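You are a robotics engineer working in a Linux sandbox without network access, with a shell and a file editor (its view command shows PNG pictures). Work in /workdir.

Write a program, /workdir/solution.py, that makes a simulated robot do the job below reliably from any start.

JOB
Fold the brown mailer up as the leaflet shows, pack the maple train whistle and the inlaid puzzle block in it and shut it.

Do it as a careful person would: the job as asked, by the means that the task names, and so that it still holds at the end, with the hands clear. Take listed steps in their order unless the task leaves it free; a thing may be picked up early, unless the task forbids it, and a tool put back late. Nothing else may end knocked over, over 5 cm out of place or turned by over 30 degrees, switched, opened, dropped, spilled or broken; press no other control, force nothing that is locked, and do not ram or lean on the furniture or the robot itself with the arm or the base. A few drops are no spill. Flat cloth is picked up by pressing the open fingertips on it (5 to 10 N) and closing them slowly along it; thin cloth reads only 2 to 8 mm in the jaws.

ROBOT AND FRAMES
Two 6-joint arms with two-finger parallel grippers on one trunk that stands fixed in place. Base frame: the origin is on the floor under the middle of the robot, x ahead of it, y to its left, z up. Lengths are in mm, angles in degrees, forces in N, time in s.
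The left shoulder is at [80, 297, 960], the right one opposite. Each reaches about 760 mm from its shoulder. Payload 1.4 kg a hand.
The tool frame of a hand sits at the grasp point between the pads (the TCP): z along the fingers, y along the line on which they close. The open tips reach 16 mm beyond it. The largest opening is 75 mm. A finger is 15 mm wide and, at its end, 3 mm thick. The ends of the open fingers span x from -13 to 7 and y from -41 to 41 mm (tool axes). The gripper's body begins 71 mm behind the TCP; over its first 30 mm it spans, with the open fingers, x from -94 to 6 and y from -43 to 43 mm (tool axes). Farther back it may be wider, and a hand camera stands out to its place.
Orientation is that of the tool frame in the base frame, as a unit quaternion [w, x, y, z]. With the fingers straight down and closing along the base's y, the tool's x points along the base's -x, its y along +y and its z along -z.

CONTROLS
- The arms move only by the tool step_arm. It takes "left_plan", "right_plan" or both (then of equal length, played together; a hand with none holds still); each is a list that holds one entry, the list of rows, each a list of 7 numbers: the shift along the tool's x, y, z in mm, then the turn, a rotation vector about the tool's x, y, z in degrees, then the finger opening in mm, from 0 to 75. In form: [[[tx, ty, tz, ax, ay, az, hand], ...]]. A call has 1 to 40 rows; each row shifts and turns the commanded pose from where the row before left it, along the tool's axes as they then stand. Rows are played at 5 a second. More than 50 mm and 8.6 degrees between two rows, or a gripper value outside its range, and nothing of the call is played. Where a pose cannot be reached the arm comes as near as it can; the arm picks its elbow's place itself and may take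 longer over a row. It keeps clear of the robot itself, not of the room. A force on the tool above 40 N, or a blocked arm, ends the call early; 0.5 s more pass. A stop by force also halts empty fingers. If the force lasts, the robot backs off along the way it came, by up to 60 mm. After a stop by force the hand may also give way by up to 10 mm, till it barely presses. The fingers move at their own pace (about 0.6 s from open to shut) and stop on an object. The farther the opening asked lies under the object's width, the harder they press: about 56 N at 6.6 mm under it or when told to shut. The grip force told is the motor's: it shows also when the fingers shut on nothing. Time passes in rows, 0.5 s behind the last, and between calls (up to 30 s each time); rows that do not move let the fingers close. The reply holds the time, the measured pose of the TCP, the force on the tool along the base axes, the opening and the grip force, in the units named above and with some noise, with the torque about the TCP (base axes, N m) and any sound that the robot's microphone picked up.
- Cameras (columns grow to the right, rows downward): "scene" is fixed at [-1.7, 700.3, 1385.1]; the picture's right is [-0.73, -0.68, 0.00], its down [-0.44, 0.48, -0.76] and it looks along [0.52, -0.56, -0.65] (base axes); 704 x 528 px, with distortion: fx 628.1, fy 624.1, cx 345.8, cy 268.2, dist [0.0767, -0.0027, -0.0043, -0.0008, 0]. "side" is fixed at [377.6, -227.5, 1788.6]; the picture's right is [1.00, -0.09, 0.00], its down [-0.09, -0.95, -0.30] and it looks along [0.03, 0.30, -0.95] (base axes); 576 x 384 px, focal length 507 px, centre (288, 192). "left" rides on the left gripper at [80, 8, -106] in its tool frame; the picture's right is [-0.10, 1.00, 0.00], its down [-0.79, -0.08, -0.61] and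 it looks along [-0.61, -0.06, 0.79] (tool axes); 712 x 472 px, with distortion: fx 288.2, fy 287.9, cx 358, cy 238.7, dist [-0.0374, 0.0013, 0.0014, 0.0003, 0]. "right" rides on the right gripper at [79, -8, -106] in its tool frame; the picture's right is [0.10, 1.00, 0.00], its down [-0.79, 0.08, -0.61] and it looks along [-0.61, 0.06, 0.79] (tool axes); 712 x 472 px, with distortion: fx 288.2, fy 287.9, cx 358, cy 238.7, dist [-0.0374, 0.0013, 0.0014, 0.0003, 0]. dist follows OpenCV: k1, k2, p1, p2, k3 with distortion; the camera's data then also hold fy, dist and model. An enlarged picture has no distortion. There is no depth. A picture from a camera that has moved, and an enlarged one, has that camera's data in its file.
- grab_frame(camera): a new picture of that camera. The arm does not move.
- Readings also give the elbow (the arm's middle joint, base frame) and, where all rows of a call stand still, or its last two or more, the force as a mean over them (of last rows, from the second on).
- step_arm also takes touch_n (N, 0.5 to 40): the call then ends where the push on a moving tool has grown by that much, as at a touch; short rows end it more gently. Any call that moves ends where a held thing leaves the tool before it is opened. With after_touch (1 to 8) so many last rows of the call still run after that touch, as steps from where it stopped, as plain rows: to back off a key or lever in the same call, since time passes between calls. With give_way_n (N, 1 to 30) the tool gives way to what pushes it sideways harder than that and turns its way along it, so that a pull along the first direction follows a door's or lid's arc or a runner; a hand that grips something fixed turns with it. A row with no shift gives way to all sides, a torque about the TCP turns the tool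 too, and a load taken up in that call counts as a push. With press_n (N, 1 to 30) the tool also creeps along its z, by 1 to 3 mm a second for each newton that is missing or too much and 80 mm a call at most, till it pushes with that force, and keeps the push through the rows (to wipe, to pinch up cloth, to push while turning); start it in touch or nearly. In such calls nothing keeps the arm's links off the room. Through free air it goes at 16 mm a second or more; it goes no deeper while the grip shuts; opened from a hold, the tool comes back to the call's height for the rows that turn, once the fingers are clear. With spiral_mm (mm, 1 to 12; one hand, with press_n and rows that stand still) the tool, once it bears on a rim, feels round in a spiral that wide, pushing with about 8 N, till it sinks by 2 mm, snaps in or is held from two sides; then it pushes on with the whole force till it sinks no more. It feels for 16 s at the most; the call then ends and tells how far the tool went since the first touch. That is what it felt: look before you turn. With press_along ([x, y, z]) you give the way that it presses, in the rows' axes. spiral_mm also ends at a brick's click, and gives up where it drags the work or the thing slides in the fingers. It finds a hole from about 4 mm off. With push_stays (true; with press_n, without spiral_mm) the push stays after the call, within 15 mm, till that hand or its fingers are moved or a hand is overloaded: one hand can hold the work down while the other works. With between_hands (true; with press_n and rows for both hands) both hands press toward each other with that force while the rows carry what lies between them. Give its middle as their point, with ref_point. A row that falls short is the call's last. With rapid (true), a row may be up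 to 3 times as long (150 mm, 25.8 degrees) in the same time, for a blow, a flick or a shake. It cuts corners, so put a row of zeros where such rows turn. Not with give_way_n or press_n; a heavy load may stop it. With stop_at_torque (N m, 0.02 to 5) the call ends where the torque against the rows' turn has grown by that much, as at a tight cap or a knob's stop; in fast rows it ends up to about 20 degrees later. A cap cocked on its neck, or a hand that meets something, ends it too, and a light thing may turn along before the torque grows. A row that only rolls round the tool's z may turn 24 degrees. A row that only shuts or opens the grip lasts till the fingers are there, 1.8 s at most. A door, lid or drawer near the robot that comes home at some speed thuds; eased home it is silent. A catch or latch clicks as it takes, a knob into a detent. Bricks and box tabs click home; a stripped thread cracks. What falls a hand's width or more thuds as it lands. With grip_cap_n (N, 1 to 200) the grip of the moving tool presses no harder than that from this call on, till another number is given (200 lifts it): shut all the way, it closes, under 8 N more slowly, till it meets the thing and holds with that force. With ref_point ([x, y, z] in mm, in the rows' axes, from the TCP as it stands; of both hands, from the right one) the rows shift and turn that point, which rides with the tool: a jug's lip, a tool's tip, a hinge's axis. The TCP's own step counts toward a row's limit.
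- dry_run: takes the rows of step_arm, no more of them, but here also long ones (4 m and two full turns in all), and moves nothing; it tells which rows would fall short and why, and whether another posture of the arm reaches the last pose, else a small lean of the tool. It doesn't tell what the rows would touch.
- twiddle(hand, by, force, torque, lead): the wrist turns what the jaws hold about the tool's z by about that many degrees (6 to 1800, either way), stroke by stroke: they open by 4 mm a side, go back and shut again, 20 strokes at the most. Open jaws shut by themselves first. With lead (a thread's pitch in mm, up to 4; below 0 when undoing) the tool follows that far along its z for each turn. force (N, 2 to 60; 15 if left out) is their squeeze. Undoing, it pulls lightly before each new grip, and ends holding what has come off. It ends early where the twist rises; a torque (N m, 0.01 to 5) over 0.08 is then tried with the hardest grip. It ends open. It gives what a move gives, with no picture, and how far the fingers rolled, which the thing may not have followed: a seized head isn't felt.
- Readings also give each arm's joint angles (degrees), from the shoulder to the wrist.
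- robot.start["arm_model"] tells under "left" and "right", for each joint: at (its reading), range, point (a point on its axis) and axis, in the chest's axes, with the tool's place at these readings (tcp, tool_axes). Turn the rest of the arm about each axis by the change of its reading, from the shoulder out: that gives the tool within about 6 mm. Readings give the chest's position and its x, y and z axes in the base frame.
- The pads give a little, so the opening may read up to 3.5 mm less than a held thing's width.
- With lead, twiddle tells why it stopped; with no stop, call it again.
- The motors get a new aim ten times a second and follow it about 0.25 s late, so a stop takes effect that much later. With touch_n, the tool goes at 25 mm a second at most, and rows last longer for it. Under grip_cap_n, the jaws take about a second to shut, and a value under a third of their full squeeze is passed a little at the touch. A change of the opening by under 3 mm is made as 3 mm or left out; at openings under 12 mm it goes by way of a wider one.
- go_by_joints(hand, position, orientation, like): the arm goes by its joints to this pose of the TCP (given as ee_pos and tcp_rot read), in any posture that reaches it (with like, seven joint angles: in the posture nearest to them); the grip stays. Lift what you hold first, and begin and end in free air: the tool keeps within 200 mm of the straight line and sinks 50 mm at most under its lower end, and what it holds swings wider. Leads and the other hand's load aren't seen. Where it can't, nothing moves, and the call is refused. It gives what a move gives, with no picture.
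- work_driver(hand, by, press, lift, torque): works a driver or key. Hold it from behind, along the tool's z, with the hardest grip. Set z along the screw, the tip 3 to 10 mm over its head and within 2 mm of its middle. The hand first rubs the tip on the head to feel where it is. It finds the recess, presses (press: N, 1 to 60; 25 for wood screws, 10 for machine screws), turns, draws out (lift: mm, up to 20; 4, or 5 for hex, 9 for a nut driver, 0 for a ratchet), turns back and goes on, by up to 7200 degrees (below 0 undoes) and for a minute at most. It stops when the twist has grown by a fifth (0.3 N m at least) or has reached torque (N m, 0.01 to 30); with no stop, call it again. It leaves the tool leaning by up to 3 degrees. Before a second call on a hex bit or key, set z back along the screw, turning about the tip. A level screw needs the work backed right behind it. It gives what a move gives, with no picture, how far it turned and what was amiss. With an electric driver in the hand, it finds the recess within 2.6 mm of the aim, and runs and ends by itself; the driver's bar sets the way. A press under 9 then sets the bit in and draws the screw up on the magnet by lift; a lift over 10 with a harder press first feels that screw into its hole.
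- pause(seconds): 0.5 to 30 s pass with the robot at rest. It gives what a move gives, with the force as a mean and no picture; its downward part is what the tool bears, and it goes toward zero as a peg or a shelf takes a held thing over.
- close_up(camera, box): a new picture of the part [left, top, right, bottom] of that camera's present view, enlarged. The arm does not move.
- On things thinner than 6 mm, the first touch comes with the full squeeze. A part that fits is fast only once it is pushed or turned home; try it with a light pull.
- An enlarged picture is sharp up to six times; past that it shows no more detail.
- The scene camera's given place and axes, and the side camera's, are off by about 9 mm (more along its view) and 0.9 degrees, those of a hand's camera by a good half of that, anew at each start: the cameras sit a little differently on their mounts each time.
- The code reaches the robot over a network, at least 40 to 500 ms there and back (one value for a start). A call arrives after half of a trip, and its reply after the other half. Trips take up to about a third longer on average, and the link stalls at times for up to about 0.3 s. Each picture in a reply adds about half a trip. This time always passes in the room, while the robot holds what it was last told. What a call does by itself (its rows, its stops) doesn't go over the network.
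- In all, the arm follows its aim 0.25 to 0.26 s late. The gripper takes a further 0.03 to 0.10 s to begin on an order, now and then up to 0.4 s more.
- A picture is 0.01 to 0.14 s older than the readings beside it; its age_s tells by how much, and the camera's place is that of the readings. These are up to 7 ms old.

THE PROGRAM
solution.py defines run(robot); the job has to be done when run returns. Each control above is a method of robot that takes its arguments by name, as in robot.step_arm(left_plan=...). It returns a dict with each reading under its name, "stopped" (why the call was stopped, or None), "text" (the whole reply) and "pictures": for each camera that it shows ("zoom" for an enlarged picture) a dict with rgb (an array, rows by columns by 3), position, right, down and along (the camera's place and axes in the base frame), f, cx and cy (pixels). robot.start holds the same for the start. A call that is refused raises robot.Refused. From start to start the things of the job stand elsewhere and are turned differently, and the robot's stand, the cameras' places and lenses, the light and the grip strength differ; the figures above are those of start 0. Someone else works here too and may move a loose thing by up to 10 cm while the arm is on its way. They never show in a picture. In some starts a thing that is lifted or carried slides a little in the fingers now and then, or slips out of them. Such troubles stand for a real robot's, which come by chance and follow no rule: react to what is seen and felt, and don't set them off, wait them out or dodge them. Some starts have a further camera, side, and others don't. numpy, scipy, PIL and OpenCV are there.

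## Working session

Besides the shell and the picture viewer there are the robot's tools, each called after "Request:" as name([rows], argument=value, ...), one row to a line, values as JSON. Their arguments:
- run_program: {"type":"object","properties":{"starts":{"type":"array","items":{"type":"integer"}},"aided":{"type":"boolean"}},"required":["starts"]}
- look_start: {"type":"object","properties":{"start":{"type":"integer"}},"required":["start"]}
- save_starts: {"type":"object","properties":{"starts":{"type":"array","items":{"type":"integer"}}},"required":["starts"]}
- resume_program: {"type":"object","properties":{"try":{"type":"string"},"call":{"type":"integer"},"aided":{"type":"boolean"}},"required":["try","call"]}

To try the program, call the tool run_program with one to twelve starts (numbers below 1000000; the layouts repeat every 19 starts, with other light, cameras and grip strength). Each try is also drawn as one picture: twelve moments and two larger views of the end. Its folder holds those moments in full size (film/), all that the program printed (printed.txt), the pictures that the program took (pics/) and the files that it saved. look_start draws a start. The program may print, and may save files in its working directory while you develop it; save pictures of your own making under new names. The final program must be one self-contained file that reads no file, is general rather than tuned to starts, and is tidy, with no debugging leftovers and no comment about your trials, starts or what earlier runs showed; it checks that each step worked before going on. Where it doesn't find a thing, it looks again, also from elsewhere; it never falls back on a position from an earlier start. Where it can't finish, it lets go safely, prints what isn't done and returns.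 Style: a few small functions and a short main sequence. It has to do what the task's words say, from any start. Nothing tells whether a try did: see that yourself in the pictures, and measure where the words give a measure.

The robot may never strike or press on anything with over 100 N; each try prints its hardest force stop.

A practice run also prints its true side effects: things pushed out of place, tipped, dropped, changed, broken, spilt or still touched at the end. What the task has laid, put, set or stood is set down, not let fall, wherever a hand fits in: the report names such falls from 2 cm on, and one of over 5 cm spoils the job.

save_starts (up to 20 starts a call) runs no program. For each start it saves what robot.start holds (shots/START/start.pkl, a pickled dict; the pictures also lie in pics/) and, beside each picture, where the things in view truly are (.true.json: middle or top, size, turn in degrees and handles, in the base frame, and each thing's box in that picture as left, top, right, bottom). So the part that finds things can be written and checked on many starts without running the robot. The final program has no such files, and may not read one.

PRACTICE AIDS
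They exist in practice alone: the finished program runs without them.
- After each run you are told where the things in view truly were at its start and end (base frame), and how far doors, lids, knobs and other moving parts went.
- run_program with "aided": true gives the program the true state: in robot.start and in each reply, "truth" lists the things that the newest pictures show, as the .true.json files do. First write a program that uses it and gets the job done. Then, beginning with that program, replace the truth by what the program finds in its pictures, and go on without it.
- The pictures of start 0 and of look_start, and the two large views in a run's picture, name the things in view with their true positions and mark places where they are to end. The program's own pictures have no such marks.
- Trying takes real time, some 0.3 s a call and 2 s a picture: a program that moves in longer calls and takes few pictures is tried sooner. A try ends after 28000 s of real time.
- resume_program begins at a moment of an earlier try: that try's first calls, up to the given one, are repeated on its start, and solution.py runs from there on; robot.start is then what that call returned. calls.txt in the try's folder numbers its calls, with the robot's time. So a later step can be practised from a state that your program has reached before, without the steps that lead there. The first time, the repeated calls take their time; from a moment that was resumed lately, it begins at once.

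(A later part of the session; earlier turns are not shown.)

```bash
cd /workdir; cat src/a_geometry.py src/b_arm.py src/c_mailer.py
```

```text
"""Fold a roll-end mailer (FEFCO 0427), pack a whistle and a puzzle block in it and shut it.

Lengths are in mm, angles in degrees, forces in N; a pose is a 4 x 4 matrix. The mailer's own frame
lies on the table under the middle of its floor, x toward the lid and y to the left.
"""
from contextlib import contextmanager
from dataclasses import dataclass, replace
from functools import cache

import cv2
import numpy as np
from scipy.ndimage import gaussian_filter1d, map_coordinates
from scipy.spatial.distance import cdist
from scipy.spatial.transform import Rotation

X, Y, Z = np.eye(3)
TABLE = 740.0


class Unfinished(Exception):
    """A step that could not be made to work."""


# ---------------------------------------------------------------- geometry

def vec(*values):
    return np.array(values, float)


def unit(v):
    return v / np.linalg.norm(v, axis=-1, keepdims=True)


def dot(a, b):
    return (a * b).sum(-1)


def turn(axis, angle):
    return Rotation.from_rotvec(np.multiply.outer(angle, axis), degrees=True).as_matrix()


def pose(position=(0, 0, 0), rotation=np.eye(3)):
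    matrix = np.zeros(np.broadcast_shapes(np.shape(position)[:-1], rotation.shape[:-2]) + (4, 4))
    matrix[..., :3, :3], matrix[..., :3, 3], matrix[..., 3, 3] = rotation, position, 1
    return matrix


def inverse(matrix):
    return pose(-matrix[:3, :3].T @ matrix[:3, 3], matrix[:3, :3].T)


def apply(matrix, points):
    shift = matrix[..., :3, 3] if np.ndim(points) == 1 else matrix[..., None, :3, 3]
    return np.asarray(points, float) @ matrix[..., :3, :3].swapaxes(-1, -2) + shift


def from_twist(twist):
    return pose(twist[:3], turn(twist[3:], 1))


def to_twist(matrix):
    return np.r_[matrix[:3, 3], Rotation.from_matrix(matrix[:3, :3]).as_rotvec(degrees=True)]


def axes_from(z, x):
    y = unit(np.cross(z, x))
    return np.stack([np.cross(y, unit(z)), y, unit(z)], -1)


def aim(heading, pitch, roll=0):
    """Tool axes with the fingers toward a heading, pitched below level; unrolled, they close sideways."""
    return turn(Z, heading) @ turn(Y, pitch - 90) @ np.diag([-1.0, 1, -1]) @ turn(Z, roll)


def cos_sin(angle):
    return np.cos(np.radians(angle)), np.sin(np.radians(angle))


def between(a, b, angle):
    """The direction at an angle from one direction toward another, square to it."""
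    cos, sin = cos_sin(np.expand_dims(angle, -1))
    return cos * a + sin * b


def wrapped(angle, period=360):
    return (angle + period / 2) % period - period / 2
# ---------------------------------------------------------------- arm kinematics

LEFT, RIGHT = 1, -1
HAND = {LEFT: "left", RIGHT: "right"}
UPPER_ARM, FOREARM, ELBOW_BEND, WRIST_LINK = 264.0, 252.2, 13.77, 74.0
WRIST = vec(-44, 0, -166.3)                      # the wrist's centre in the tool frame
JOINT_LOW, JOINT_HIGH = vec(-147, -87, 30, -87, 3, -117), vec(172, 117, 174, 87, 177, 117)
STIFFNESS = vec(80, 80, 80, 12, 12, 12)          # N m / rad
FRICTION_LAG = vec(0.17, 0.58, 0.2, 0.15, 0.3, 0.3)
SAG = vec(0, 0.14, 0, 0.3, 0.7, 0.5) / 100       # hidden bend for each mm of the gripper's lever
FINGERTIP = vec(5, 0, 15.5)


def shoulder(side):
    return vec(60, 300 * side, 960)


def linkage(side, joints):
    """A point on each joint's axis, these axes, and the tool's pose, for one set of angles or many."""
    swing, upper, elbow, pitch, yaw, roll = np.moveaxis(joints, -1, 0)
    forward, hand = between(X, Y, -side * swing), upper + elbow + pitch
    across = np.cross(Z, forward)
    root = shoulder(side) + 20 * forward
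    middle = root + UPPER_ARM * between(Z, forward, upper)
    bend = middle + FOREARM * between(Z, forward, upper + elbow - ELBOW_BEND)
    wrist = bend + WRIST_LINK * between(Z, forward, hand)
    fingers = between(between(Z, forward, hand), across, side * (yaw - 90))
    tool = axes_from(fingers, between(Z, forward, hand + 90)) @ turn(Z, -side * roll)
    points = np.broadcast_arrays(shoulder(side), root, middle, bend, wrist, wrist)
    axes = np.broadcast_arrays(-side * Z, across, across, across, side * between(Z, forward, hand - 90), -side * fingers)
    return np.stack(points, -2), np.stack(axes, -2), pose(wrist - tool @ WRIST, tool)


def solve_joints(side, tool):
    """Joint angles for a tool pose; out of reach, the elbow's angle comes out below its limit."""
    wrist = apply(tool, WRIST) - shoulder(side)
    heading = np.degrees(np.arctan2(wrist[..., 1], wrist[..., 0]))
    forward, thumb, fingers = between(X, Y, heading), tool[..., :3, 0], tool[..., :3, 2]
    hand = (np.degrees(np.arctan2(dot(fingers, forward), fingers[..., 2])) + 45) % 360 - 45
    rise, run = cos_sin(hand)
    out, up = dot(wrist, forward) - 20 - WRIST_LINK * run, wrist[..., 2] - WRIST_LINK * rise
    stretch = (out ** 2 + up ** 2 - UPPER_ARM ** 2 - FOREARM ** 2) / (2 * UPPER_ARM * FOREARM)
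    elbow = np.arccos(np.clip(stretch, -1, 1))
    upper = np.degrees(np.arctan2(out, up) - np.arctan2(FOREARM * np.sin(elbow), UPPER_ARM + FOREARM * np.cos(elbow)))
    elbow = np.degrees(elbow) + ELBOW_BEND
    yaw = np.degrees(np.arcsin(np.clip(dot(fingers, np.cross(Z, forward)), -1, 1)))
    unrolled = between(Z, forward, hand + 90)
    roll = np.degrees(np.arctan2(dot(np.cross(unrolled, thumb), fingers), dot(unrolled, thumb)))
    return np.stack([-side * heading, upper, elbow, hand - upper - elbow, 90 + side * yaw, -side * roll], -1)


def joint_torques(side, joints, force, point):
    """Torques (N mm) with which the joints exert a force at a point given in the tool frame."""
    points, axes, tool = linkage(side, joints)
    return np.cross(axes, apply(tool, point)[..., None, :] - points) @ force


def sag(side, joints):
    return SAG * joint_torques(side, joints, -Z, (-40, 0, -100))


def true_pose(side, joints, errors):
    """Where the tool is at these readings; errors are six joint offsets and a shift."""
    return pose(errors[6:9]) @ linkage(side, joints + errors[:6] + sag(side, joints))[2]


def readings_for(side, tool, errors):
    joints = solve_joints(side, pose(-errors[6:9]) @ tool) - errors[:6]
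    return joints - sag(side, joints)


def joint_margin(joints):
    return np.minimum(joints - JOINT_LOW, JOINT_HIGH - joints).min(-1)
# ---------------------------------------------------------------- the mailer's shape

BOARD = 3.0


@dataclass
class Panel:
    parent: str
    hinge: np.ndarray      # a point on the crease, in the flat blank
    axis: np.ndarray
    corners: np.ndarray    # convex outline in the flat blank, counter-clockwise


def make_panels():
    def panel(parent, hinge, axis, corners):
        hull = cv2.convexHull(np.float32(corners))[:, 0]
        return Panel(parent, vec(*hinge, BOARD / 2), axis, hull.astype(float))

    def mirrored(corners, sx, sy):
        return [(sx * x, sy * y) for x, y in corners]

    def wide(corners):
        return corners + mirrored(corners, 1, -1)

    def long(corners, side):
        return mirrored(corners, 1, side) + mirrored(corners, -1, side)

    ear = [(62, 95), (116, 95), (114, 125.5), (100, 150.3), (66, 150.3), (62, 147)]
    wing = [(121.5, 88), (227, 88), (209.5, 137.5), (170.5, 137.5), (154, 129.5), (141, 121), (132, 113),
            (126, 105), (122.3, 96)]
    panels = {
        "floor": panel("", (0, 0), X, wide([(59, 98.2), (-59, 98.2)])),
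        "front": panel("floor", (-59, 0), Y, wide([(-59, 95.7), (-118.3, 95.7)])),
        "back": panel("floor", (59, 0), -Y, wide([(59, 95.7), (118.5, 95.7)])),
        "lid": panel("back", (118.3, 0), -Y, wide([(118.5, 88), (233.7, 88)])),
        "tuck": panel("lid", (233.7, 0), -Y, wide([(233.7, 82.7), (264, 82.7), (276, 80), (284, 71), (286.5, 60)])),
    }
    for side, name in HAND.items():
        for part, parent, crease, corners in (
                ("outer", "floor", 98.2, long([(60.6, 98.2), (60.6, 157.5)], side)),
                ("rim", f"{name} outer", 157.3, long([(56.6, 157.5), (56.6, 164)], side)),
                ("inner", f"{name} rim", 164, long([(56.3, 164), (53.6, 222)], side)),
                ("front ear", "front", 95, mirrored(ear, -1, side)),
                ("back ear", "back", 95, mirrored(ear, 1, side)),
                ("wing", "lid", 87.7, mirrored(wing, 1, side))):
            panels[f"{name} {part}"] = panel(parent, (0, side * crease), side * X, corners)
    return panels


PANELS = make_panels()
HINGES = list(PANELS)[1:]


def panel_pose(name, angles):
    """The pose that takes a panel from the flat blank to where it is when the creases are at these angles."""
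    if name == "floor":
        return np.eye(4)
    panel = PANELS[name]
    fold = turn(panel.axis, angles[name])
    return panel_pose(panel.parent, angles) @ pose(panel.hinge - fold @ panel.hinge, fold)


def panel_poses(place, angles):
    return {name: place @ panel_pose(name, angles) for name in PANELS}


def carried_by(name):
    """The hinges between a panel and the floor."""
    return [] if name == "floor" else [name] + carried_by(PANELS[name].parent)


def edge_normals(corners):
    edges = np.roll(corners, -1, 0) - corners
    return unit(np.column_stack([edges[:, 1], -edges[:, 0]]))


NORMALS = {name: edge_normals(panel.corners) for name, panel in PANELS.items()}


def outside_by(name, points):
    """How far points of the flat blank's plane lie outside a panel (below zero: inside)."""
    return (points[..., :2] @ NORMALS[name].T - (PANELS[name].corners * NORMALS[name]).sum(1)).max(-1)


def outline_samples(spacing=4.0):
    """Points along all panels' borders: (panel, point, outward normal, the crease it lies on or '')."""
    samples = []
    for name, panel in PANELS.items():
        for start, end, normal in zip(panel.corners, np.roll(panel.corners, -1, 0), NORMALS[name]):
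            count = max(1, int(np.linalg.norm(end - start) / spacing))
            for point in start + np.outer((np.arange(count) + 0.5) / count, end - start):
                joined = [other for other in PANELS if outside_by(other, point + normal) < 0.3 and other != name]
                crease = max(joined + [name], key=list(PANELS).index) if joined else ""
                if name.endswith("inner") and abs(point[1]) > 221 and 19 < abs(point[0]) < 43:
                    point = point + 3 * normal
                if not (name == "front" and point[0] < -118 and abs(point[1]) < 12):
                    samples.append((name, (*point, 0), (*normal, 0), crease))
    for x in np.r_[-41:-20:spacing, 21:42:spacing]:
        for y, inward in ((89.7, 1), (94.6, -1), (-89.7, -1), (-94.6, 1)):
            samples.append(("floor", (x, y, 0), (0, inward, 0), ""))
    return [np.array(column) for column in zip(*samples)]


SAMPLE_PANEL, SAMPLE_POINT, SAMPLE_NORMAL, SAMPLE_CREASE = outline_samples()
```

```bash
cd /workdir; cat src/d_vision.py src/e_rig.py
```

```text
# ---------------------------------------------------------------- pictures

class Picture:
    """A camera's picture, with the arm's readings if the camera rides on a hand."""

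    def __init__(self, camera, data, arm=None):
        self.camera, self.data, self.side = camera, data, arm and arm.side
        self.nominal = pose(data["position"], axes_from(vec(*data["along"]), vec(*data["right"])))
        if arm:
            self.joints, self.mount = arm.joints, inverse(arm.reading) @ self.nominal
        self.rgb = cv2.GaussianBlur(data["rgb"].astype(np.float32), (0, 0), 0.6)
        red, green, blue = self.rgb.transpose(2, 0, 1)
        self.tan = red - blue + 0.15 * green
        dark = (self.rgb.max(2) < 95) & (red - blue < 0.22 * red + 6)
        solid = cv2.morphologyEx(np.uint8(dark), cv2.MORPH_OPEN, np.ones((9, 9)))
        self.blocked = cv2.dilate(solid, np.ones((9, 9)))

    def place(self, errors):
        if self.side:
            return true_pose(self.side, self.joints, errors) @ self.mount @ from_twist(errors[9:])
        return self.nominal @ from_twist(errors)

    def pixels(self, local):
        """Pixels of points given in the camera's frame."""
        depth = np.maximum(local[..., 2], 1e-3)
        x, y = local[..., 0] / depth, local[..., 1] / depth
        k1, k2, p1, p2, k3 = self.data.get("dist", np.zeros(5))
        r2 = np.minimum(x * x + y * y, 4)
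        gain = 1 + r2 * (k1 + r2 * (k2 + r2 * k3))
        x, y = x * gain + 2 * p1 * x * y + p2 * (r2 + 2 * x * x), y * gain + p1 * (r2 + 2 * y * y) + 2 * p2 * x * y
        return np.stack([self.data["cx"] + self.data["f"] * x,
                         self.data["cy"] + self.data.get("fy", self.data["f"]) * y], -1)

    def holds(self, pixels, border=4):
        return ((pixels > border) & (pixels < vec(*self.tan.shape[::-1]) - 1 - border)).all(-1)


def sample(image, pixels, order=1):
    return map_coordinates(image, [pixels[..., 1], pixels[..., 0]], order=order, mode="nearest")


@dataclass
class Outline:
    """The border points of the mailer that a camera should see."""
    index: np.ndarray
    points: np.ndarray
    pixels: np.ndarray
    normals: np.ndarray


def visible_outline(picture, camera, poses, angles):
    eye = camera[:3, 3]
    points, outward = np.zeros((2, len(SAMPLE_PANEL), 3))
    along, seen = np.zeros_like(points), np.zeros(len(points), bool)
    folded = np.isin(SAMPLE_CREASE, [name for name in HINGES if angles[name] > 40])
    for name, panel in poses.items():
        mine = SAMPLE_PANEL == name
        local = apply(inverse(panel), eye)
        inner_face = local[2] > BOARD / 2
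        points[mine] = apply(panel, SAMPLE_POINT[mine] + Z * BOARD * inner_face)
        outward[mine] = SAMPLE_NORMAL[mine] @ panel[:3, :3].T
        along[mine] = np.cross(panel[:3, 2], outward[mine])
        facing = abs(unit(local - SAMPLE_POINT[mine])[:, 2]) > 0.12
        seen[mine] = facing & ((SAMPLE_CREASE[mine] == "") | (folded[mine] & ~inner_face))
    for name, panel in poses.items():
        local, start = apply(inverse(panel), eye), apply(inverse(panel), points)
        share = (BOARD / 2 - start[:, 2]) / (local[2] - start[:, 2] + 1e-9)
        hit = start + share[:, None] * (local - start)
        seen &= (SAMPLE_PANEL == name) | (share < 0) | (share > 1) | (outside_by(name, hit) > 0.5)
    back = inverse(camera)
    pixels = picture.pixels(apply(back, points))
    seen &= picture.holds(pixels) & (apply(back, points)[:, 2] > 30)
    index = np.flatnonzero(seen)
    index = index[sample(picture.blocked, pixels[index], 0) == 0]
    points, pixels = points[index], pixels[index]
    tangents = picture.pixels(apply(back, points + along[index])) - pixels
    normals = unit(tangents[:, ::-1] * (1, -1))
    normals *= np.sign(((picture.pixels(apply(back, points + outward[index])) - pixels) * normals).sum(1))[:, None]
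    return Outline(index, points, pixels, normals)


def edge_offsets(picture, outline, reach):
    """For each outline point, how far along its normal the board's face ends, and whether it clearly does."""
    steps = np.arange(-reach - 3, reach + 3.1, 0.5)
    line = outline.pixels[:, None] + steps[:, None] * outline.normals[:, None]
    profile = sample(picture.tan, line)
    drop = -2 * gaussian_filter1d(profile, 1.5 if reach < 10 else 3, axis=1, order=1)
    drop = np.maximum(drop, -0.5 * drop * (reach < 10))
    drop *= (sample(picture.blocked, line, 0) == 0) & picture.holds(line, 1) & (abs(steps) <= reach)
    best = np.clip((drop * np.exp(-0.5 * (steps / reach) ** 2)).argmax(1), 1, len(steps) - 2)
    before, peak, after = (drop[np.arange(len(best)), best + k] for k in (-1, 0, 1))
    offsets = steps[best] + 0.25 * np.clip((before - after) / (before - 2 * peak + after - 1e-9), -1, 1)
    return offsets, peak > 4


# ---------------------------------------------------------------- what is known from the pictures

ARM_DOUBT = vec(0.5, 0.8, 0.8, 3, 1.3, 2.5, 15, 8, 5, 3.5, 3.5, 5, 0.4, 0.4, 0.4)
FIXED_CAMERA_DOUBT = vec(6, 6, 12, 0.6, 0.6, 0.6)
SHAKE = vec(0.8, 0.8, 0.8, 0.15, 0.15, 0.15)     # what the arm's model leaves unexplained in one picture


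class Belief:
    """A Gaussian estimate of the arms' and cameras' errors, the mailer's place and its crease angles."""

    def __init__(self):
        doubts = {"left": ARM_DOUBT, "right": ARM_DOUBT, "scene": FIXED_CAMERA_DOUBT, "side": FIXED_CAMERA_DOUBT,
                  "shake": SHAKE, "place": vec(15, 15, 2), **{name: vec(0.05) for name in HINGES}}
        ends = np.cumsum([len(doubt) for doubt in doubts.values()])
        self.slots = {name: np.arange(end - len(doubts[name]), end) for name, end in zip(doubts, ends)}
        self.mean = np.zeros(ends[-1])
        self.covariance = np.diag(np.concatenate(list(doubts.values())) ** 2)

    def __getitem__(self, name):
        values = self.mean[self.slots[name]]
        return values if len(values) > 1 else values[0]

    def doubt(self, name):
        return np.sqrt(np.diag(self.covariance)[self.slots[name]])

    def reset(self, name, value, doubt):
        slots = self.slots[name]
        self.mean[slots] = value
        self.covariance[slots, :] = self.covariance[:, slots] = 0
        self.covariance[slots, slots] = np.square(doubt)

    def loosen(self, name, doubt):
        self.covariance[self.slots[name], self.slots[name]] += np.square(doubt)

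    @contextmanager
    def supposing(self, changes):
        known = self.mean.copy()
        for name, value in changes.items():
            self.mean[self.slots[name]] = value
        yield
        self.mean = known

    @property
    def place(self):
        x, y, heading = self["place"]
        return pose((x, y, TABLE), turn(Z, heading))

    @property
    def angles(self):
        return {name: self[name] for name in HINGES}

    def camera(self, picture):
        return picture.place(self[picture.camera]) @ from_twist(self["shake"])

    def outline(self, picture):
        return visible_outline(picture, self.camera(picture), panel_poses(self.place, self.angles), self.angles)

    def slopes(self, picture, outline):
        """How far each outline point moves along its normal for a unit change of each unknown."""
        camera, errors = self.camera(picture), self[picture.camera]
        local = apply(inverse(camera), outline.points)
        by_local = np.stack([((picture.pixels(local + 0.01 * axis) - outline.pixels) * outline.normals).sum(1) / 0.01
                             for axis in (X, Y, Z)], 1)
        by_world = by_local @ camera[:3, :3].T

        def by_turning(axis, centre):
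            return np.radians((np.cross(axis, outline.points - centre) * by_world).sum(1))

        slopes = np.zeros((len(local), len(self.mean)))
        by_camera = -np.hstack([by_local, np.radians(np.cross(local, by_local))])
        back = inverse(picture.place(errors))
        twists = [to_twist(back @ picture.place(errors + 0.01 * change)) / 0.01 for change in np.eye(len(errors))]
        slopes[:, self.slots[picture.camera]] = by_camera @ np.transpose(twists)
        slopes[:, self.slots["shake"]] = by_camera
        slopes[:, self.slots["place"]] = np.column_stack([by_world[:, :2], by_turning(Z, self.place[:3, 3])])
        for name, panel in panel_poses(self.place, self.angles).items():
            if name != "floor":
                moved = np.isin(SAMPLE_PANEL[outline.index], [other for other in PANELS if name in carried_by(other)])
                slopes[:, self.slots[name][0]] = moved * by_turning(panel[:3, :3] @ PANELS[name].axis,
                                                                    apply(panel, PANELS[name].hinge))
        return slopes

    def refine(self, picture):
        """Fit the outline to a picture's edges; gives the outline and which of its points found their edge."""
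        self.reset("shake", 0, SHAKE)
        prior, information = self.mean.copy(), np.linalg.inv(self.covariance)
        for reach in (40, 26, 16, 10, 6, 4, 3, 3):
            outline = self.outline(picture)
            slopes = self.slopes(picture, outline)
            offsets, clear = edge_offsets(picture, outline, reach)
            spread = np.sqrt((slopes @ self.covariance * slopes).sum(1))
            if len(spread) and reach > 3 * np.percentile(spread, 95) + 6:
                continue
            change = np.zeros_like(prior)
            for scale in np.maximum(0.5, reach / vec(3, 3, 4, 6, 8, 8)):
                misses = offsets - slopes @ change
                weights = clear / (1 + (misses / scale) ** 2) ** 2 / (3 * scale) ** 2
                total = information + slopes.T @ (slopes * weights[:, None])
                change = np.linalg.solve(total, slopes.T @ (weights * offsets) + information @ (prior - self.mean))
            self.mean += change
        self.covariance = np.linalg.inv(total)
        return outline, clear & (abs(misses) < 1.2)
# ---------------------------------------------------------------- moving the arms

@dataclass
class Way:
    """A waypoint: the tool's true pose, the opening, and a force for the fingertips to exert there."""
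    tool: np.ndarray
    opening: float
    push: tuple = (0, 0, 0)

    def shifted(self, shift):
        return replace(self, tool=pose(shift) @ self.tool, push=(0, 0, 0))

    def within(self, frame):
        """This waypoint, given in a frame, in the base frame."""
        return Way(frame @ self.tool, self.opening, frame[:3, :3] @ vec(*self.push))

    def toward(self, other, share):
        twist = to_twist(inverse(self.tool) @ other.tool)
        tool = self.tool @ from_twist(share * twist)
        tip = (1 - share) * apply(self.tool, FINGERTIP) + share * apply(other.tool, FINGERTIP)
        tool[:3, 3] += tip - apply(tool, FINGERTIP)
        return Way(tool, (1 - share) * self.opening + share * other.opening,
                   (1 - share) * vec(*self.push) + share * vec(*other.push))


def steps_between(start, end, pace, turn_pace):
    twist = to_twist(inverse(start) @ end)
    return int(np.ceil(max(np.linalg.norm(twist[:3]) / pace, np.linalg.norm(twist[3:]) / turn_pace, 1e-3)))


class Arm:
    """One arm: its last readings, the waypoint it is bound for and the command that takes it there."""

    def __init__(self, side, belief, reply):
        self.side, self.name, self.belief = side, HAND[side], belief
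        self.read(reply)
        self.opening = min(self.width, 75.0)
        self.trim = np.zeros(6)
        self.restart()

    def read(self, reply):
        w, x, y, z = reply[f"{self.name}_tcp_rot"]
        self.reading = pose(reply[f"{self.name}_ee_pos"], Rotation.from_quat([x, y, z, w]).as_matrix())
        self.joints = solve_joints(self.side, self.reading)
        self.width, self.squeeze = reply[f"{self.name}_gripper_width"], reply[f"{self.name}_finger_force"]
        self.force = vec(*reply.get(f"{self.name}_mean force", reply[f"{self.name}_contact_force"]))

    def restart(self):
        """Take the present readings for the command, as the robot does after a stop."""
        self.command, self.goal, self.push = self.joints, self.joints, (0, 0, 0)
        self.heading = np.zeros(6)

    def tool_at(self, joints):
        return true_pose(self.side, joints, self.belief[self.name])

    def joints_for(self, tool):
        return readings_for(self.side, tool, self.belief[self.name])

    @property
    def tool(self):
        return self.tool_at(self.joints)

    @property
    def way(self):
        return Way(self.tool_at(self.goal), self.opening, self.push)

    def command_for(self, way):
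        """Joint command for the next waypoint, ahead of it by the friction's lag and the springs' give."""
        joints = np.clip(self.joints_for(way.tool), JOINT_LOW, JOINT_HIGH)
        self.heading = np.clip(self.heading + (joints - self.goal) / 0.25, -1, 1)
        self.goal, self.push, self.opening = joints, way.push, way.opening
        give = np.degrees(joint_torques(self.side, joints, vec(*way.push), FINGERTIP) / 1000 / STIFFNESS)
        return np.clip(joints + give + FRICTION_LAG * self.heading + self.trim, JOINT_LOW, JOINT_HIGH)


class Rig:
    """The robot: both arms, the cameras and what has been learnt from them."""

    def __init__(self, robot):
        self.robot, self.belief = robot, Belief()
        self.arms = {side: Arm(side, self.belief, robot.start) for side in HAND}
        self.left, self.right = self.arms[LEFT], self.arms[RIGHT]
        self.heard = ""
        self.far_end = 600.0                     # beyond this x the leaflet may stand
        self.tray = pose((400, -250, TABLE))

    def call(self, control, **arguments):
        reply = getattr(self.robot, control)(**arguments)
        if "left_ee_pos" in reply:
            self.heard += reply["text"]
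            for arm in self.arms.values():
                arm.read(reply)
        return reply

    def picture(self, camera):
        data = self.call("grab_frame", camera=camera)["pictures"][camera]
        return Picture(camera, data, {arm.name: arm for arm in self.arms.values()}.get(camera))

    def look(self, camera):
        return self.belief.refine(self.picture(camera))

    def move(self, paths, pace=35, rest=1, **options):
        """Play the waypoints of one or both arms together, at so many mm a row."""
        rows = {arm: [] for arm in paths}
        for leg in range(max(map(len, paths.values()))):
            spans = {arm: (arm.way, path[min(leg, len(path) - 1)]) for arm, path in paths.items()}
            count = max(steps_between(start.tool, end.tool, pace, min(7, pace / 2)) for start, end in spans.values())
            for step in range(1, count + 1):
                self.add_rows(rows, {arm: start.toward(end, step / count) for arm, (start, end) in spans.items()})
        for arm in rows:
            rows[arm] += [[0.0] * 6 + [float(arm.opening)]] * rest
        for first in range(0, max(map(len, rows.values())), 40):
            plans = {f"{arm.name}_plan": [rows[arm][first:first + 40]] for arm in rows}
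            reply = self.call("step_arm", **plans, **options)
            if reply["stopped"] or "out of reach" in reply["text"]:
                for arm in rows:
                    arm.restart()
                return False
        return True

    @staticmethod
    def add_rows(rows, ways):
        spans = {arm: (arm.command, arm.command_for(way)) for arm, way in ways.items()}
        count = max(steps_between(linkage(arm.side, start)[2], linkage(arm.side, end)[2], 45, 8)
                    for arm, (start, end) in spans.items())
        for arm, (start, end) in spans.items():
            tools = [linkage(arm.side, joints)[2] for joints in np.linspace(start, end, count + 1)]
            rows[arm] += [[*to_twist(inverse(before) @ after).tolist(), float(arm.opening)]
                          for before, after in zip(tools, tools[1:])]
            arm.command = end

    def settle(self, *arms, within=1.2):
        """In free air, correct the commands until the fingertips read where they are bound."""
        for _ in range(4):
            off = [arm for arm in arms
                   if np.linalg.norm(apply(arm.tool, FINGERTIP) - apply(arm.way.tool, FINGERTIP)) > within]
            if not off:
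                return
            for arm in off:
                arm.trim = np.clip(arm.trim + 0.8 * (arm.goal - arm.joints), -3, 3)
            self.move({arm: [arm.way] for arm in off})
```

```bash
cd /workdir; cat src/f_moves.py src/h_sides.py
```

```text
# ---------------------------------------------------------------- getting about without knocking anything

PARKED = vec(-45, -15, 110, 70, 90, 0)
PLATFORM_FRONT, PLATFORM_TOP = 162.0, 872.0
TRAY_HALF = vec(80, 100, 22)
# Balls (x, y, z, radius) that fill a finger, measured from its pad, and the gripper's body.
FINGER_BALLS = np.array([
    (6, 1, 14, 2), (-2, 1, 14, 2), (5, 2, 3, 3), (-12, 2, 3, 3), (4, 3, -10, 4), (-23, 3, -10, 4), (2, 6, -24, 6),
    (-35, 6, -24, 6), (-16, 6, -24, 6), (-1, 10, -40, 9), (-25, 10, -40, 9), (-50, 10, -40, 9), (-4, 14, -59, 12),
    (-30, 14, -59, 12), (-56, 14, -59, 12), (-82, 14, -60, 12)], float)
BODY_BALLS = np.array(
    [(x, y, -81, 13) for x in (-83, -57, -31, -5) for y in (-32, 0, 32)] + [(-44, 0, z, 33) for z in (-110, -145, -180)]
    + [(x, 0, -123, 12) for x in (5, 30, 55)] + [(87, 0, -118, 22)], float)


def touch(point, rotation, opening=0, finger=0, push=(0, 0, 0)):
    """The waypoint that has a fingertip (finger 1 or -1 along the tool's y) or the spot between them at a point."""
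    tip = FINGERTIP + np.multiply.outer(finger * (opening / 2 + 1), Y)
    return Way(pose(np.asarray(point, float) - dot(rotation, tip[..., None, :]), rotation), opening, tuple(push))


def arm_balls(arm, joints, opening):
    """Centres and radii of balls that fill the fingers, the gripper's body and the forearm."""
    finger = FINGER_BALLS + (0, opening / 2, 0, 0)
    gripper = np.vstack([finger, finger * (1, -1, 1, 1), BODY_BALLS])
    points, axes, _ = linkage(arm.side, joints)
    (_, _, elbow, bend, wrist, _), yaw_axis = np.moveaxis(points, -2, 0), axes[..., 4, :]
    links = np.stack([*np.linspace(elbow, bend, 6), (bend + wrist) / 2, wrist + 40 * arm.side * yaw_axis], -2)
    return np.concatenate([apply(arm.tool_at(joints), gripper[:, :3]), links], -2), np.r_[gripper[:, 3], [42] * 8]


def ease(arm, way):
    """How far inside their limits the joints are at a waypoint (degrees), or the gripper off the platform (mm)."""
    body = apply(way.tool, [(8, 0, 16), (100, 0, -120), (-44, 0, -190)] +
                 [(x, y, -80) for x in (-94, 6) for y in (-64, 64)])
    room = np.maximum(body[..., 0] - PLATFORM_FRONT, body[..., 2] - PLATFORM_TOP).min(-1)
    return np.minimum(joint_margin(arm.joints_for(way.tool)), room)


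def easiest(arm, choices, enough=12):
    """Of some lists of waypoints, the first that the arm can take with ease, or else the easiest."""
    return max(choices, key=lambda ways: min(enough, *(ease(arm, way) for way in ways)))


class Room:
    """What one arm has to keep clear of: the mailer, the table and the tray, the leaflet, the other arm."""

    def __init__(self, rig, arm, place=None, angles=(), touching=()):
        other = rig.arms[-arm.side]
        self.arm, self.far_end, self.tray, self.touching = arm, rig.far_end, inverse(rig.tray), touching
        self.other, self.other_radii = arm_balls(other, other.goal, max(other.opening, other.width))
        poses = panel_poses(rig.belief.place if place is None else place, {**rig.belief.angles, **dict(angles)})
        self.panels = {name: inverse(panel) for name, panel in poses.items() if name not in touching}

    def gaps(self, joints, opening):
        """For each of the arm's balls, how far it is from the nearest thing."""
        centres, radii = arm_balls(self.arm, joints, opening)
        x, height = centres[..., 0], centres[..., 2] - TABLE
        gaps = {"table": height, "leaflet": self.far_end + 0.3 * height - x,
                "platform": np.maximum(x - PLATFORM_FRONT, centres[..., 2] - PLATFORM_TOP),
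                "tray": np.linalg.norm(np.maximum(abs(apply(self.tray, centres)) - TRAY_HALF, 0), axis=-1),
                "arm": (cdist(centres.reshape(-1, 3), self.other) - self.other_radii).min(1).reshape(x.shape)}
        for name, back in self.panels.items():
            local = apply(back, centres)
            gaps[name] = np.hypot(np.maximum(outside_by(name, local), 0), local[..., 2] - BOARD / 2) - BOARD / 2
        if "table" in self.touching:
            gaps["table"] = height + 99 * (radii < 5)
        self.last = {name: (gap - radii - np.minimum(radii, 12) * 0.6).min(-1) for name, gap in gaps.items()}
        return np.min(list(gaps.values()), 0) - radii, radii

    def gap(self, joints, opening):
        return self.gaps(joints, opening)[0].min(-1)

    def spare(self, way):
        """Room to spare at a waypoint beyond what is wise to keep, which is least at the fingertips."""
        gaps, radii = self.gaps(np.clip(self.arm.joints_for(way.tool), JOINT_LOW, JOINT_HIGH), way.opening)
        return np.minimum((gaps - 0.6 * np.minimum(radii, 12)).min(-1), ease(self.arm, way) - 5)


@dataclass
class Stage:
    """A moment of a motion: a stack of waypoints that would do, given in the mailer's frame."""
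    options: Way
    angles: dict                  # the creases that have changed by then
    touching: tuple = ()
    costs: np.ndarray = 0
    families: np.ndarray = 0      # from stage to stage, a plan keeps to one family
    place: np.ndarray = None


@dataclass
class Plan:
    arm: Arm
    ways: list
    picks: list
    spares: list
    cost: float


def plan(rig, arm, stages, limit=np.inf):
    """Pick a waypoint from each stage, so that the hand has room to spare all along and turns little.

    The plan ends early at a stage that would take its cost over the limit."""
    spares, origins, totals, before = [], [], 0, None
    for stage in stages:
        place = rig.belief.place if stage.place is None else stage.place
        spare = Room(rig, arm, place, stage.angles, stage.touching).spare(stage.options.within(place))
        rotations = stage.options.tool[:, :3, :3].reshape(-1, 9)
        arrivals = np.zeros((len(spare), 1))
        if before:
            arrivals = totals + 6 * (3 - rotations @ before[0].T) + 1e6 * np.not_equal.outer(stage.families, before[1])
        sums = arrivals.min(1) + np.exp(np.minimum(-spare / 3, 10)) + stage.costs
        if before and sums.min() > limit:
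            break
        totals, before = sums, (rotations, stage.families)
        spares.append(spare)
        origins.append(arrivals.argmin(1))
    picks = [totals.argmin()]
    for origin in origins[:0:-1]:
        picks.insert(0, origin[picks[0]])
    ways = [replace(stage.options, tool=stage.options.tool[pick]) for stage, pick in zip(stages, picks)]
    return Plan(arm, ways, picks, [spare[pick] for spare, pick in zip(spares, picks)], totals.min())


def grid(*ranges):
    """All combinations of some values, as one flat array for each range."""
    return [values.ravel() for values in np.meshgrid(*ranges, indexing="ij")]


def route(rig, arm, way, wanted=22):
    """Joint angles that lead to a waypoint by the shortest of some detours that keeps clear of everything."""
    room, opening = Room(rig, arm), max(arm.opening, way.opening)
    low, high = JOINT_LOW + 4, JOINT_HIGH - 4

    def stations(joints):
        tool = arm.tool_at(joints)
        away = unit((tool[:3, 3] - apply(rig.belief.place, (60, 0, 0))) * (1, 1, 0))
        return [joints] + [np.clip(arm.joints_for(pose(up * Z + aside) @ tool), low, high) for up in (50, 110, 190, 280)
                           for aside in (0, 70 * away, -60 * tool[:3, 2], -70 * X)]

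    nodes = stations(arm.goal) + stations(np.clip(arm.joints_for(way.tool), JOINT_LOW, JOINT_HIGH))
    first, last = 0, len(nodes) // 2
    ends = [(apply(arm.tool_at(nodes[end]), FINGERTIP), room.gap(nodes[end], opening)) for end in (first, last)]

    @cache
    def lack(a, b):
        joints = np.linspace(nodes[a], nodes[b], 3 + int(abs(nodes[a] - nodes[b]).max() / 2.5))[1:-1]
        tips = apply(arm.tool_at(joints), FINGERTIP)
        needed = np.min([gap - 2 + 0.15 * np.linalg.norm(tips - end, axis=1) for end, gap in ends], 0)
        return (np.minimum(needed, wanted) - room.gap(joints, opening)).max()

    def length(path):
        return sum(np.linalg.norm((nodes[a] - nodes[b]) * (3, 3, 2, 1.5, 1, 0.5)) for a, b in zip(path, path[1:]))

    paths = sorted(((first, a, b, last) for a in range(last) for b in range(last, len(nodes))), key=length)
    for allowed in (0, 6, 14, 30):
        for start, a, b, end in paths:
            if lack(start, a) <= allowed and lack(b, end) <= allowed and lack(a, b) <= allowed:
                return [nodes[a], nodes[b], nodes[end]]
    raise Unfinished(f"the {arm.name} hand finds no free way")


def travel(rig, arm, way):
    """Take a hand through free air to a waypoint."""
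    ways, before = [], arm.goal
    for joints in route(rig, arm, way):
        count = 1 + int(abs(joints - before).max() / 8)
        ways += [Way(arm.tool_at(step), way.opening) for step in np.linspace(before, joints, count + 1)[1:]]
        before = joints
    rig.move({arm: ways}, pace=45, rest=2)


def park(rig, arm):
    if abs(arm.goal - PARKED).max() > 3:
        travel(rig, arm, Way(arm.tool_at(PARKED), arm.opening))


# ---------------------------------------------------------------- looking

HAND_CAMERA, GAZE = vec(80, 0, -106), unit(vec(-0.25, 0, 1))


def viewpoint(target, distance, rotation):
    return Way(pose(target - rotation @ (HAND_CAMERA + distance * GAZE), rotation), 75)


def calibrate(rig, arm):
    """Learn an arm's errors from pictures of the flat blank, taken in varied postures."""
    target = apply(rig.belief.place, (20, 50 * arm.side, 0))
    bearing = np.degrees(np.arctan2(*(target - shoulder(arm.side))[1::-1]))
    for swerve, pitch, roll, distance in ((0, 85, 0, 300), (-40, 70, -75, 240), (50, 60, -50, 230),
                                          (0, 60, 0, 220), (-50, 60, 50, 230), (40, 70, 75, 240)):
        ways = [viewpoint(target, distance + farther, aim(bearing + swerve * share, pitch, roll))
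                for share in (1, 0.6, 0.3, 0) for farther in (0, 40, 80)]
        ways = [way for way in ways if ease(arm, way) > 3]
        if ways:
            travel(rig, arm, ways[0])
            rig.look(arm.name)
# ---------------------------------------------------------------- ears and side walls

# Points on the edges of the shut fingers.
STYLUS = np.array([(x, y * np.interp(z, (-60, -13, 0, 16), (26, 7, 4.5, 2.3)), z) for z in range(16, -70, -4)
                   for x in np.linspace(np.interp(z, (-52, -40, 16), (-90, -58, -4)), 8, 4) for y in (-1, 1)])


def hold_plan(rig, arm):
    """Pinch the front wall from above, near the arm's own end and leaning away from the other."""
    lean, flip, along = grid(range(-10, 56, 5), (1, -1), (40, 50, 60))
    fingers = -between(-X, arm.side * Y, lean)
    grasps = pose(np.column_stack([0 * along - 112, arm.side * along, 0 * along + BOARD / 2]),
                  axes_from(fingers, flip[:, None] * np.cross(Z, fingers)))
    around, upright = (panel_pose("front", {"front": angle}) @ grasps for angle in (rig.belief["front"], 90))
    crowding = np.exp(-(arm.side * apply(around, BODY_BALLS[:, :3])[..., 1] - BODY_BALLS[:, 3]).min(1) / 25)
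    families = np.arange(len(lean))
    return plan(rig, arm, [Stage(Way(around @ pose(-40 * Z), 32), {}, ("front",), 0, families),
                           Stage(Way(around, 32), {}, ("front",), crowding, families),
                           Stage(Way(upright, 0, (0, 0, -4)), {"front": 90}, ("front",), 0, families)])


def hold(rig, arm):
    found = hold_plan(rig, arm)
    log("hold", found.picks, np.round(found.spares), found.cost)
    return pinch(rig, arm, *(way.within(rig.belief.place) for way in found.ways))


def stylus_stage(name, angles, spot, outward, tilts, slants, back=0, push=1.5):
    """The shut fingers' tip on the underside of a panel, at a spot of the flat blank.

    The hand is tilted off the panel's face, and slanted from a direction along it toward the panel's far edge."""
    tilt, slant, roll = grid(tilts, slants, range(-180, 180, 15))
    far = np.cross(PANELS[name].axis, Z)
    fingers = -between(between(outward, -far, slant), -Z, tilt)
    rotation = axes_from(fingers, Z) @ turn(Z, roll)
    points = vec(*spot, 0) + (STYLUS - FINGERTIP) @ rotation.swapaxes(1, 2)
    proud = np.where(outside_by(name, points) < 0, points[..., 2], 0).max(1)
    ways = touch(vec(*spot, 0) - proud[:, None] * Z - back * fingers, rotation, push=push * Z)
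    return Stage(ways.within(panel_pose(name, angles)), angles, (name,), (proud / 10) ** 2)


def ear_plan(rig, arm, wall, side):
    ear, angles = ear_of(wall, side), rig.belief.angles

    def stage(bend, **more):
        return stylus_stage(ear, {**angles, ear: bend}, (OUTWARD[wall] * 87, side * 133), OUTWARD[wall] * X,
                            (-30, -15, 0, 15, 30, 45), (-20, 0, 20, 35, 50), **more)

    start = angles[ear] - 18
    return plan(rig, arm, [stage(start, back=55, push=0), stage(start, push=0),
                           *map(stage, np.linspace(start + 25, 152, 7)), stage(75, push=0), stage(70, back=55, push=0)])


def fold_ear(rig, arm, wall, side):
    found = ear_plan(rig, arm, wall, side)
    log("ear", wall, side, np.round(found.spares), found.cost)
    above, *ways, loose, clear = (way.within(rig.belief.place) for way in found.ways)
    travel(rig, arm, above)
    rig.settle(arm)
    rig.move({arm: ways[:5]}, pace=12)
    rig.st("half", arm)
    rig.move({arm: ways[5:]}, pace=12)
    rig.call("pause", seconds=20)
    rig.st("swept", arm)
    rig.move({arm: [*ways[-2:-4:-1], loose, clear]}, pace=15)
    rig.st("clear", arm)
```

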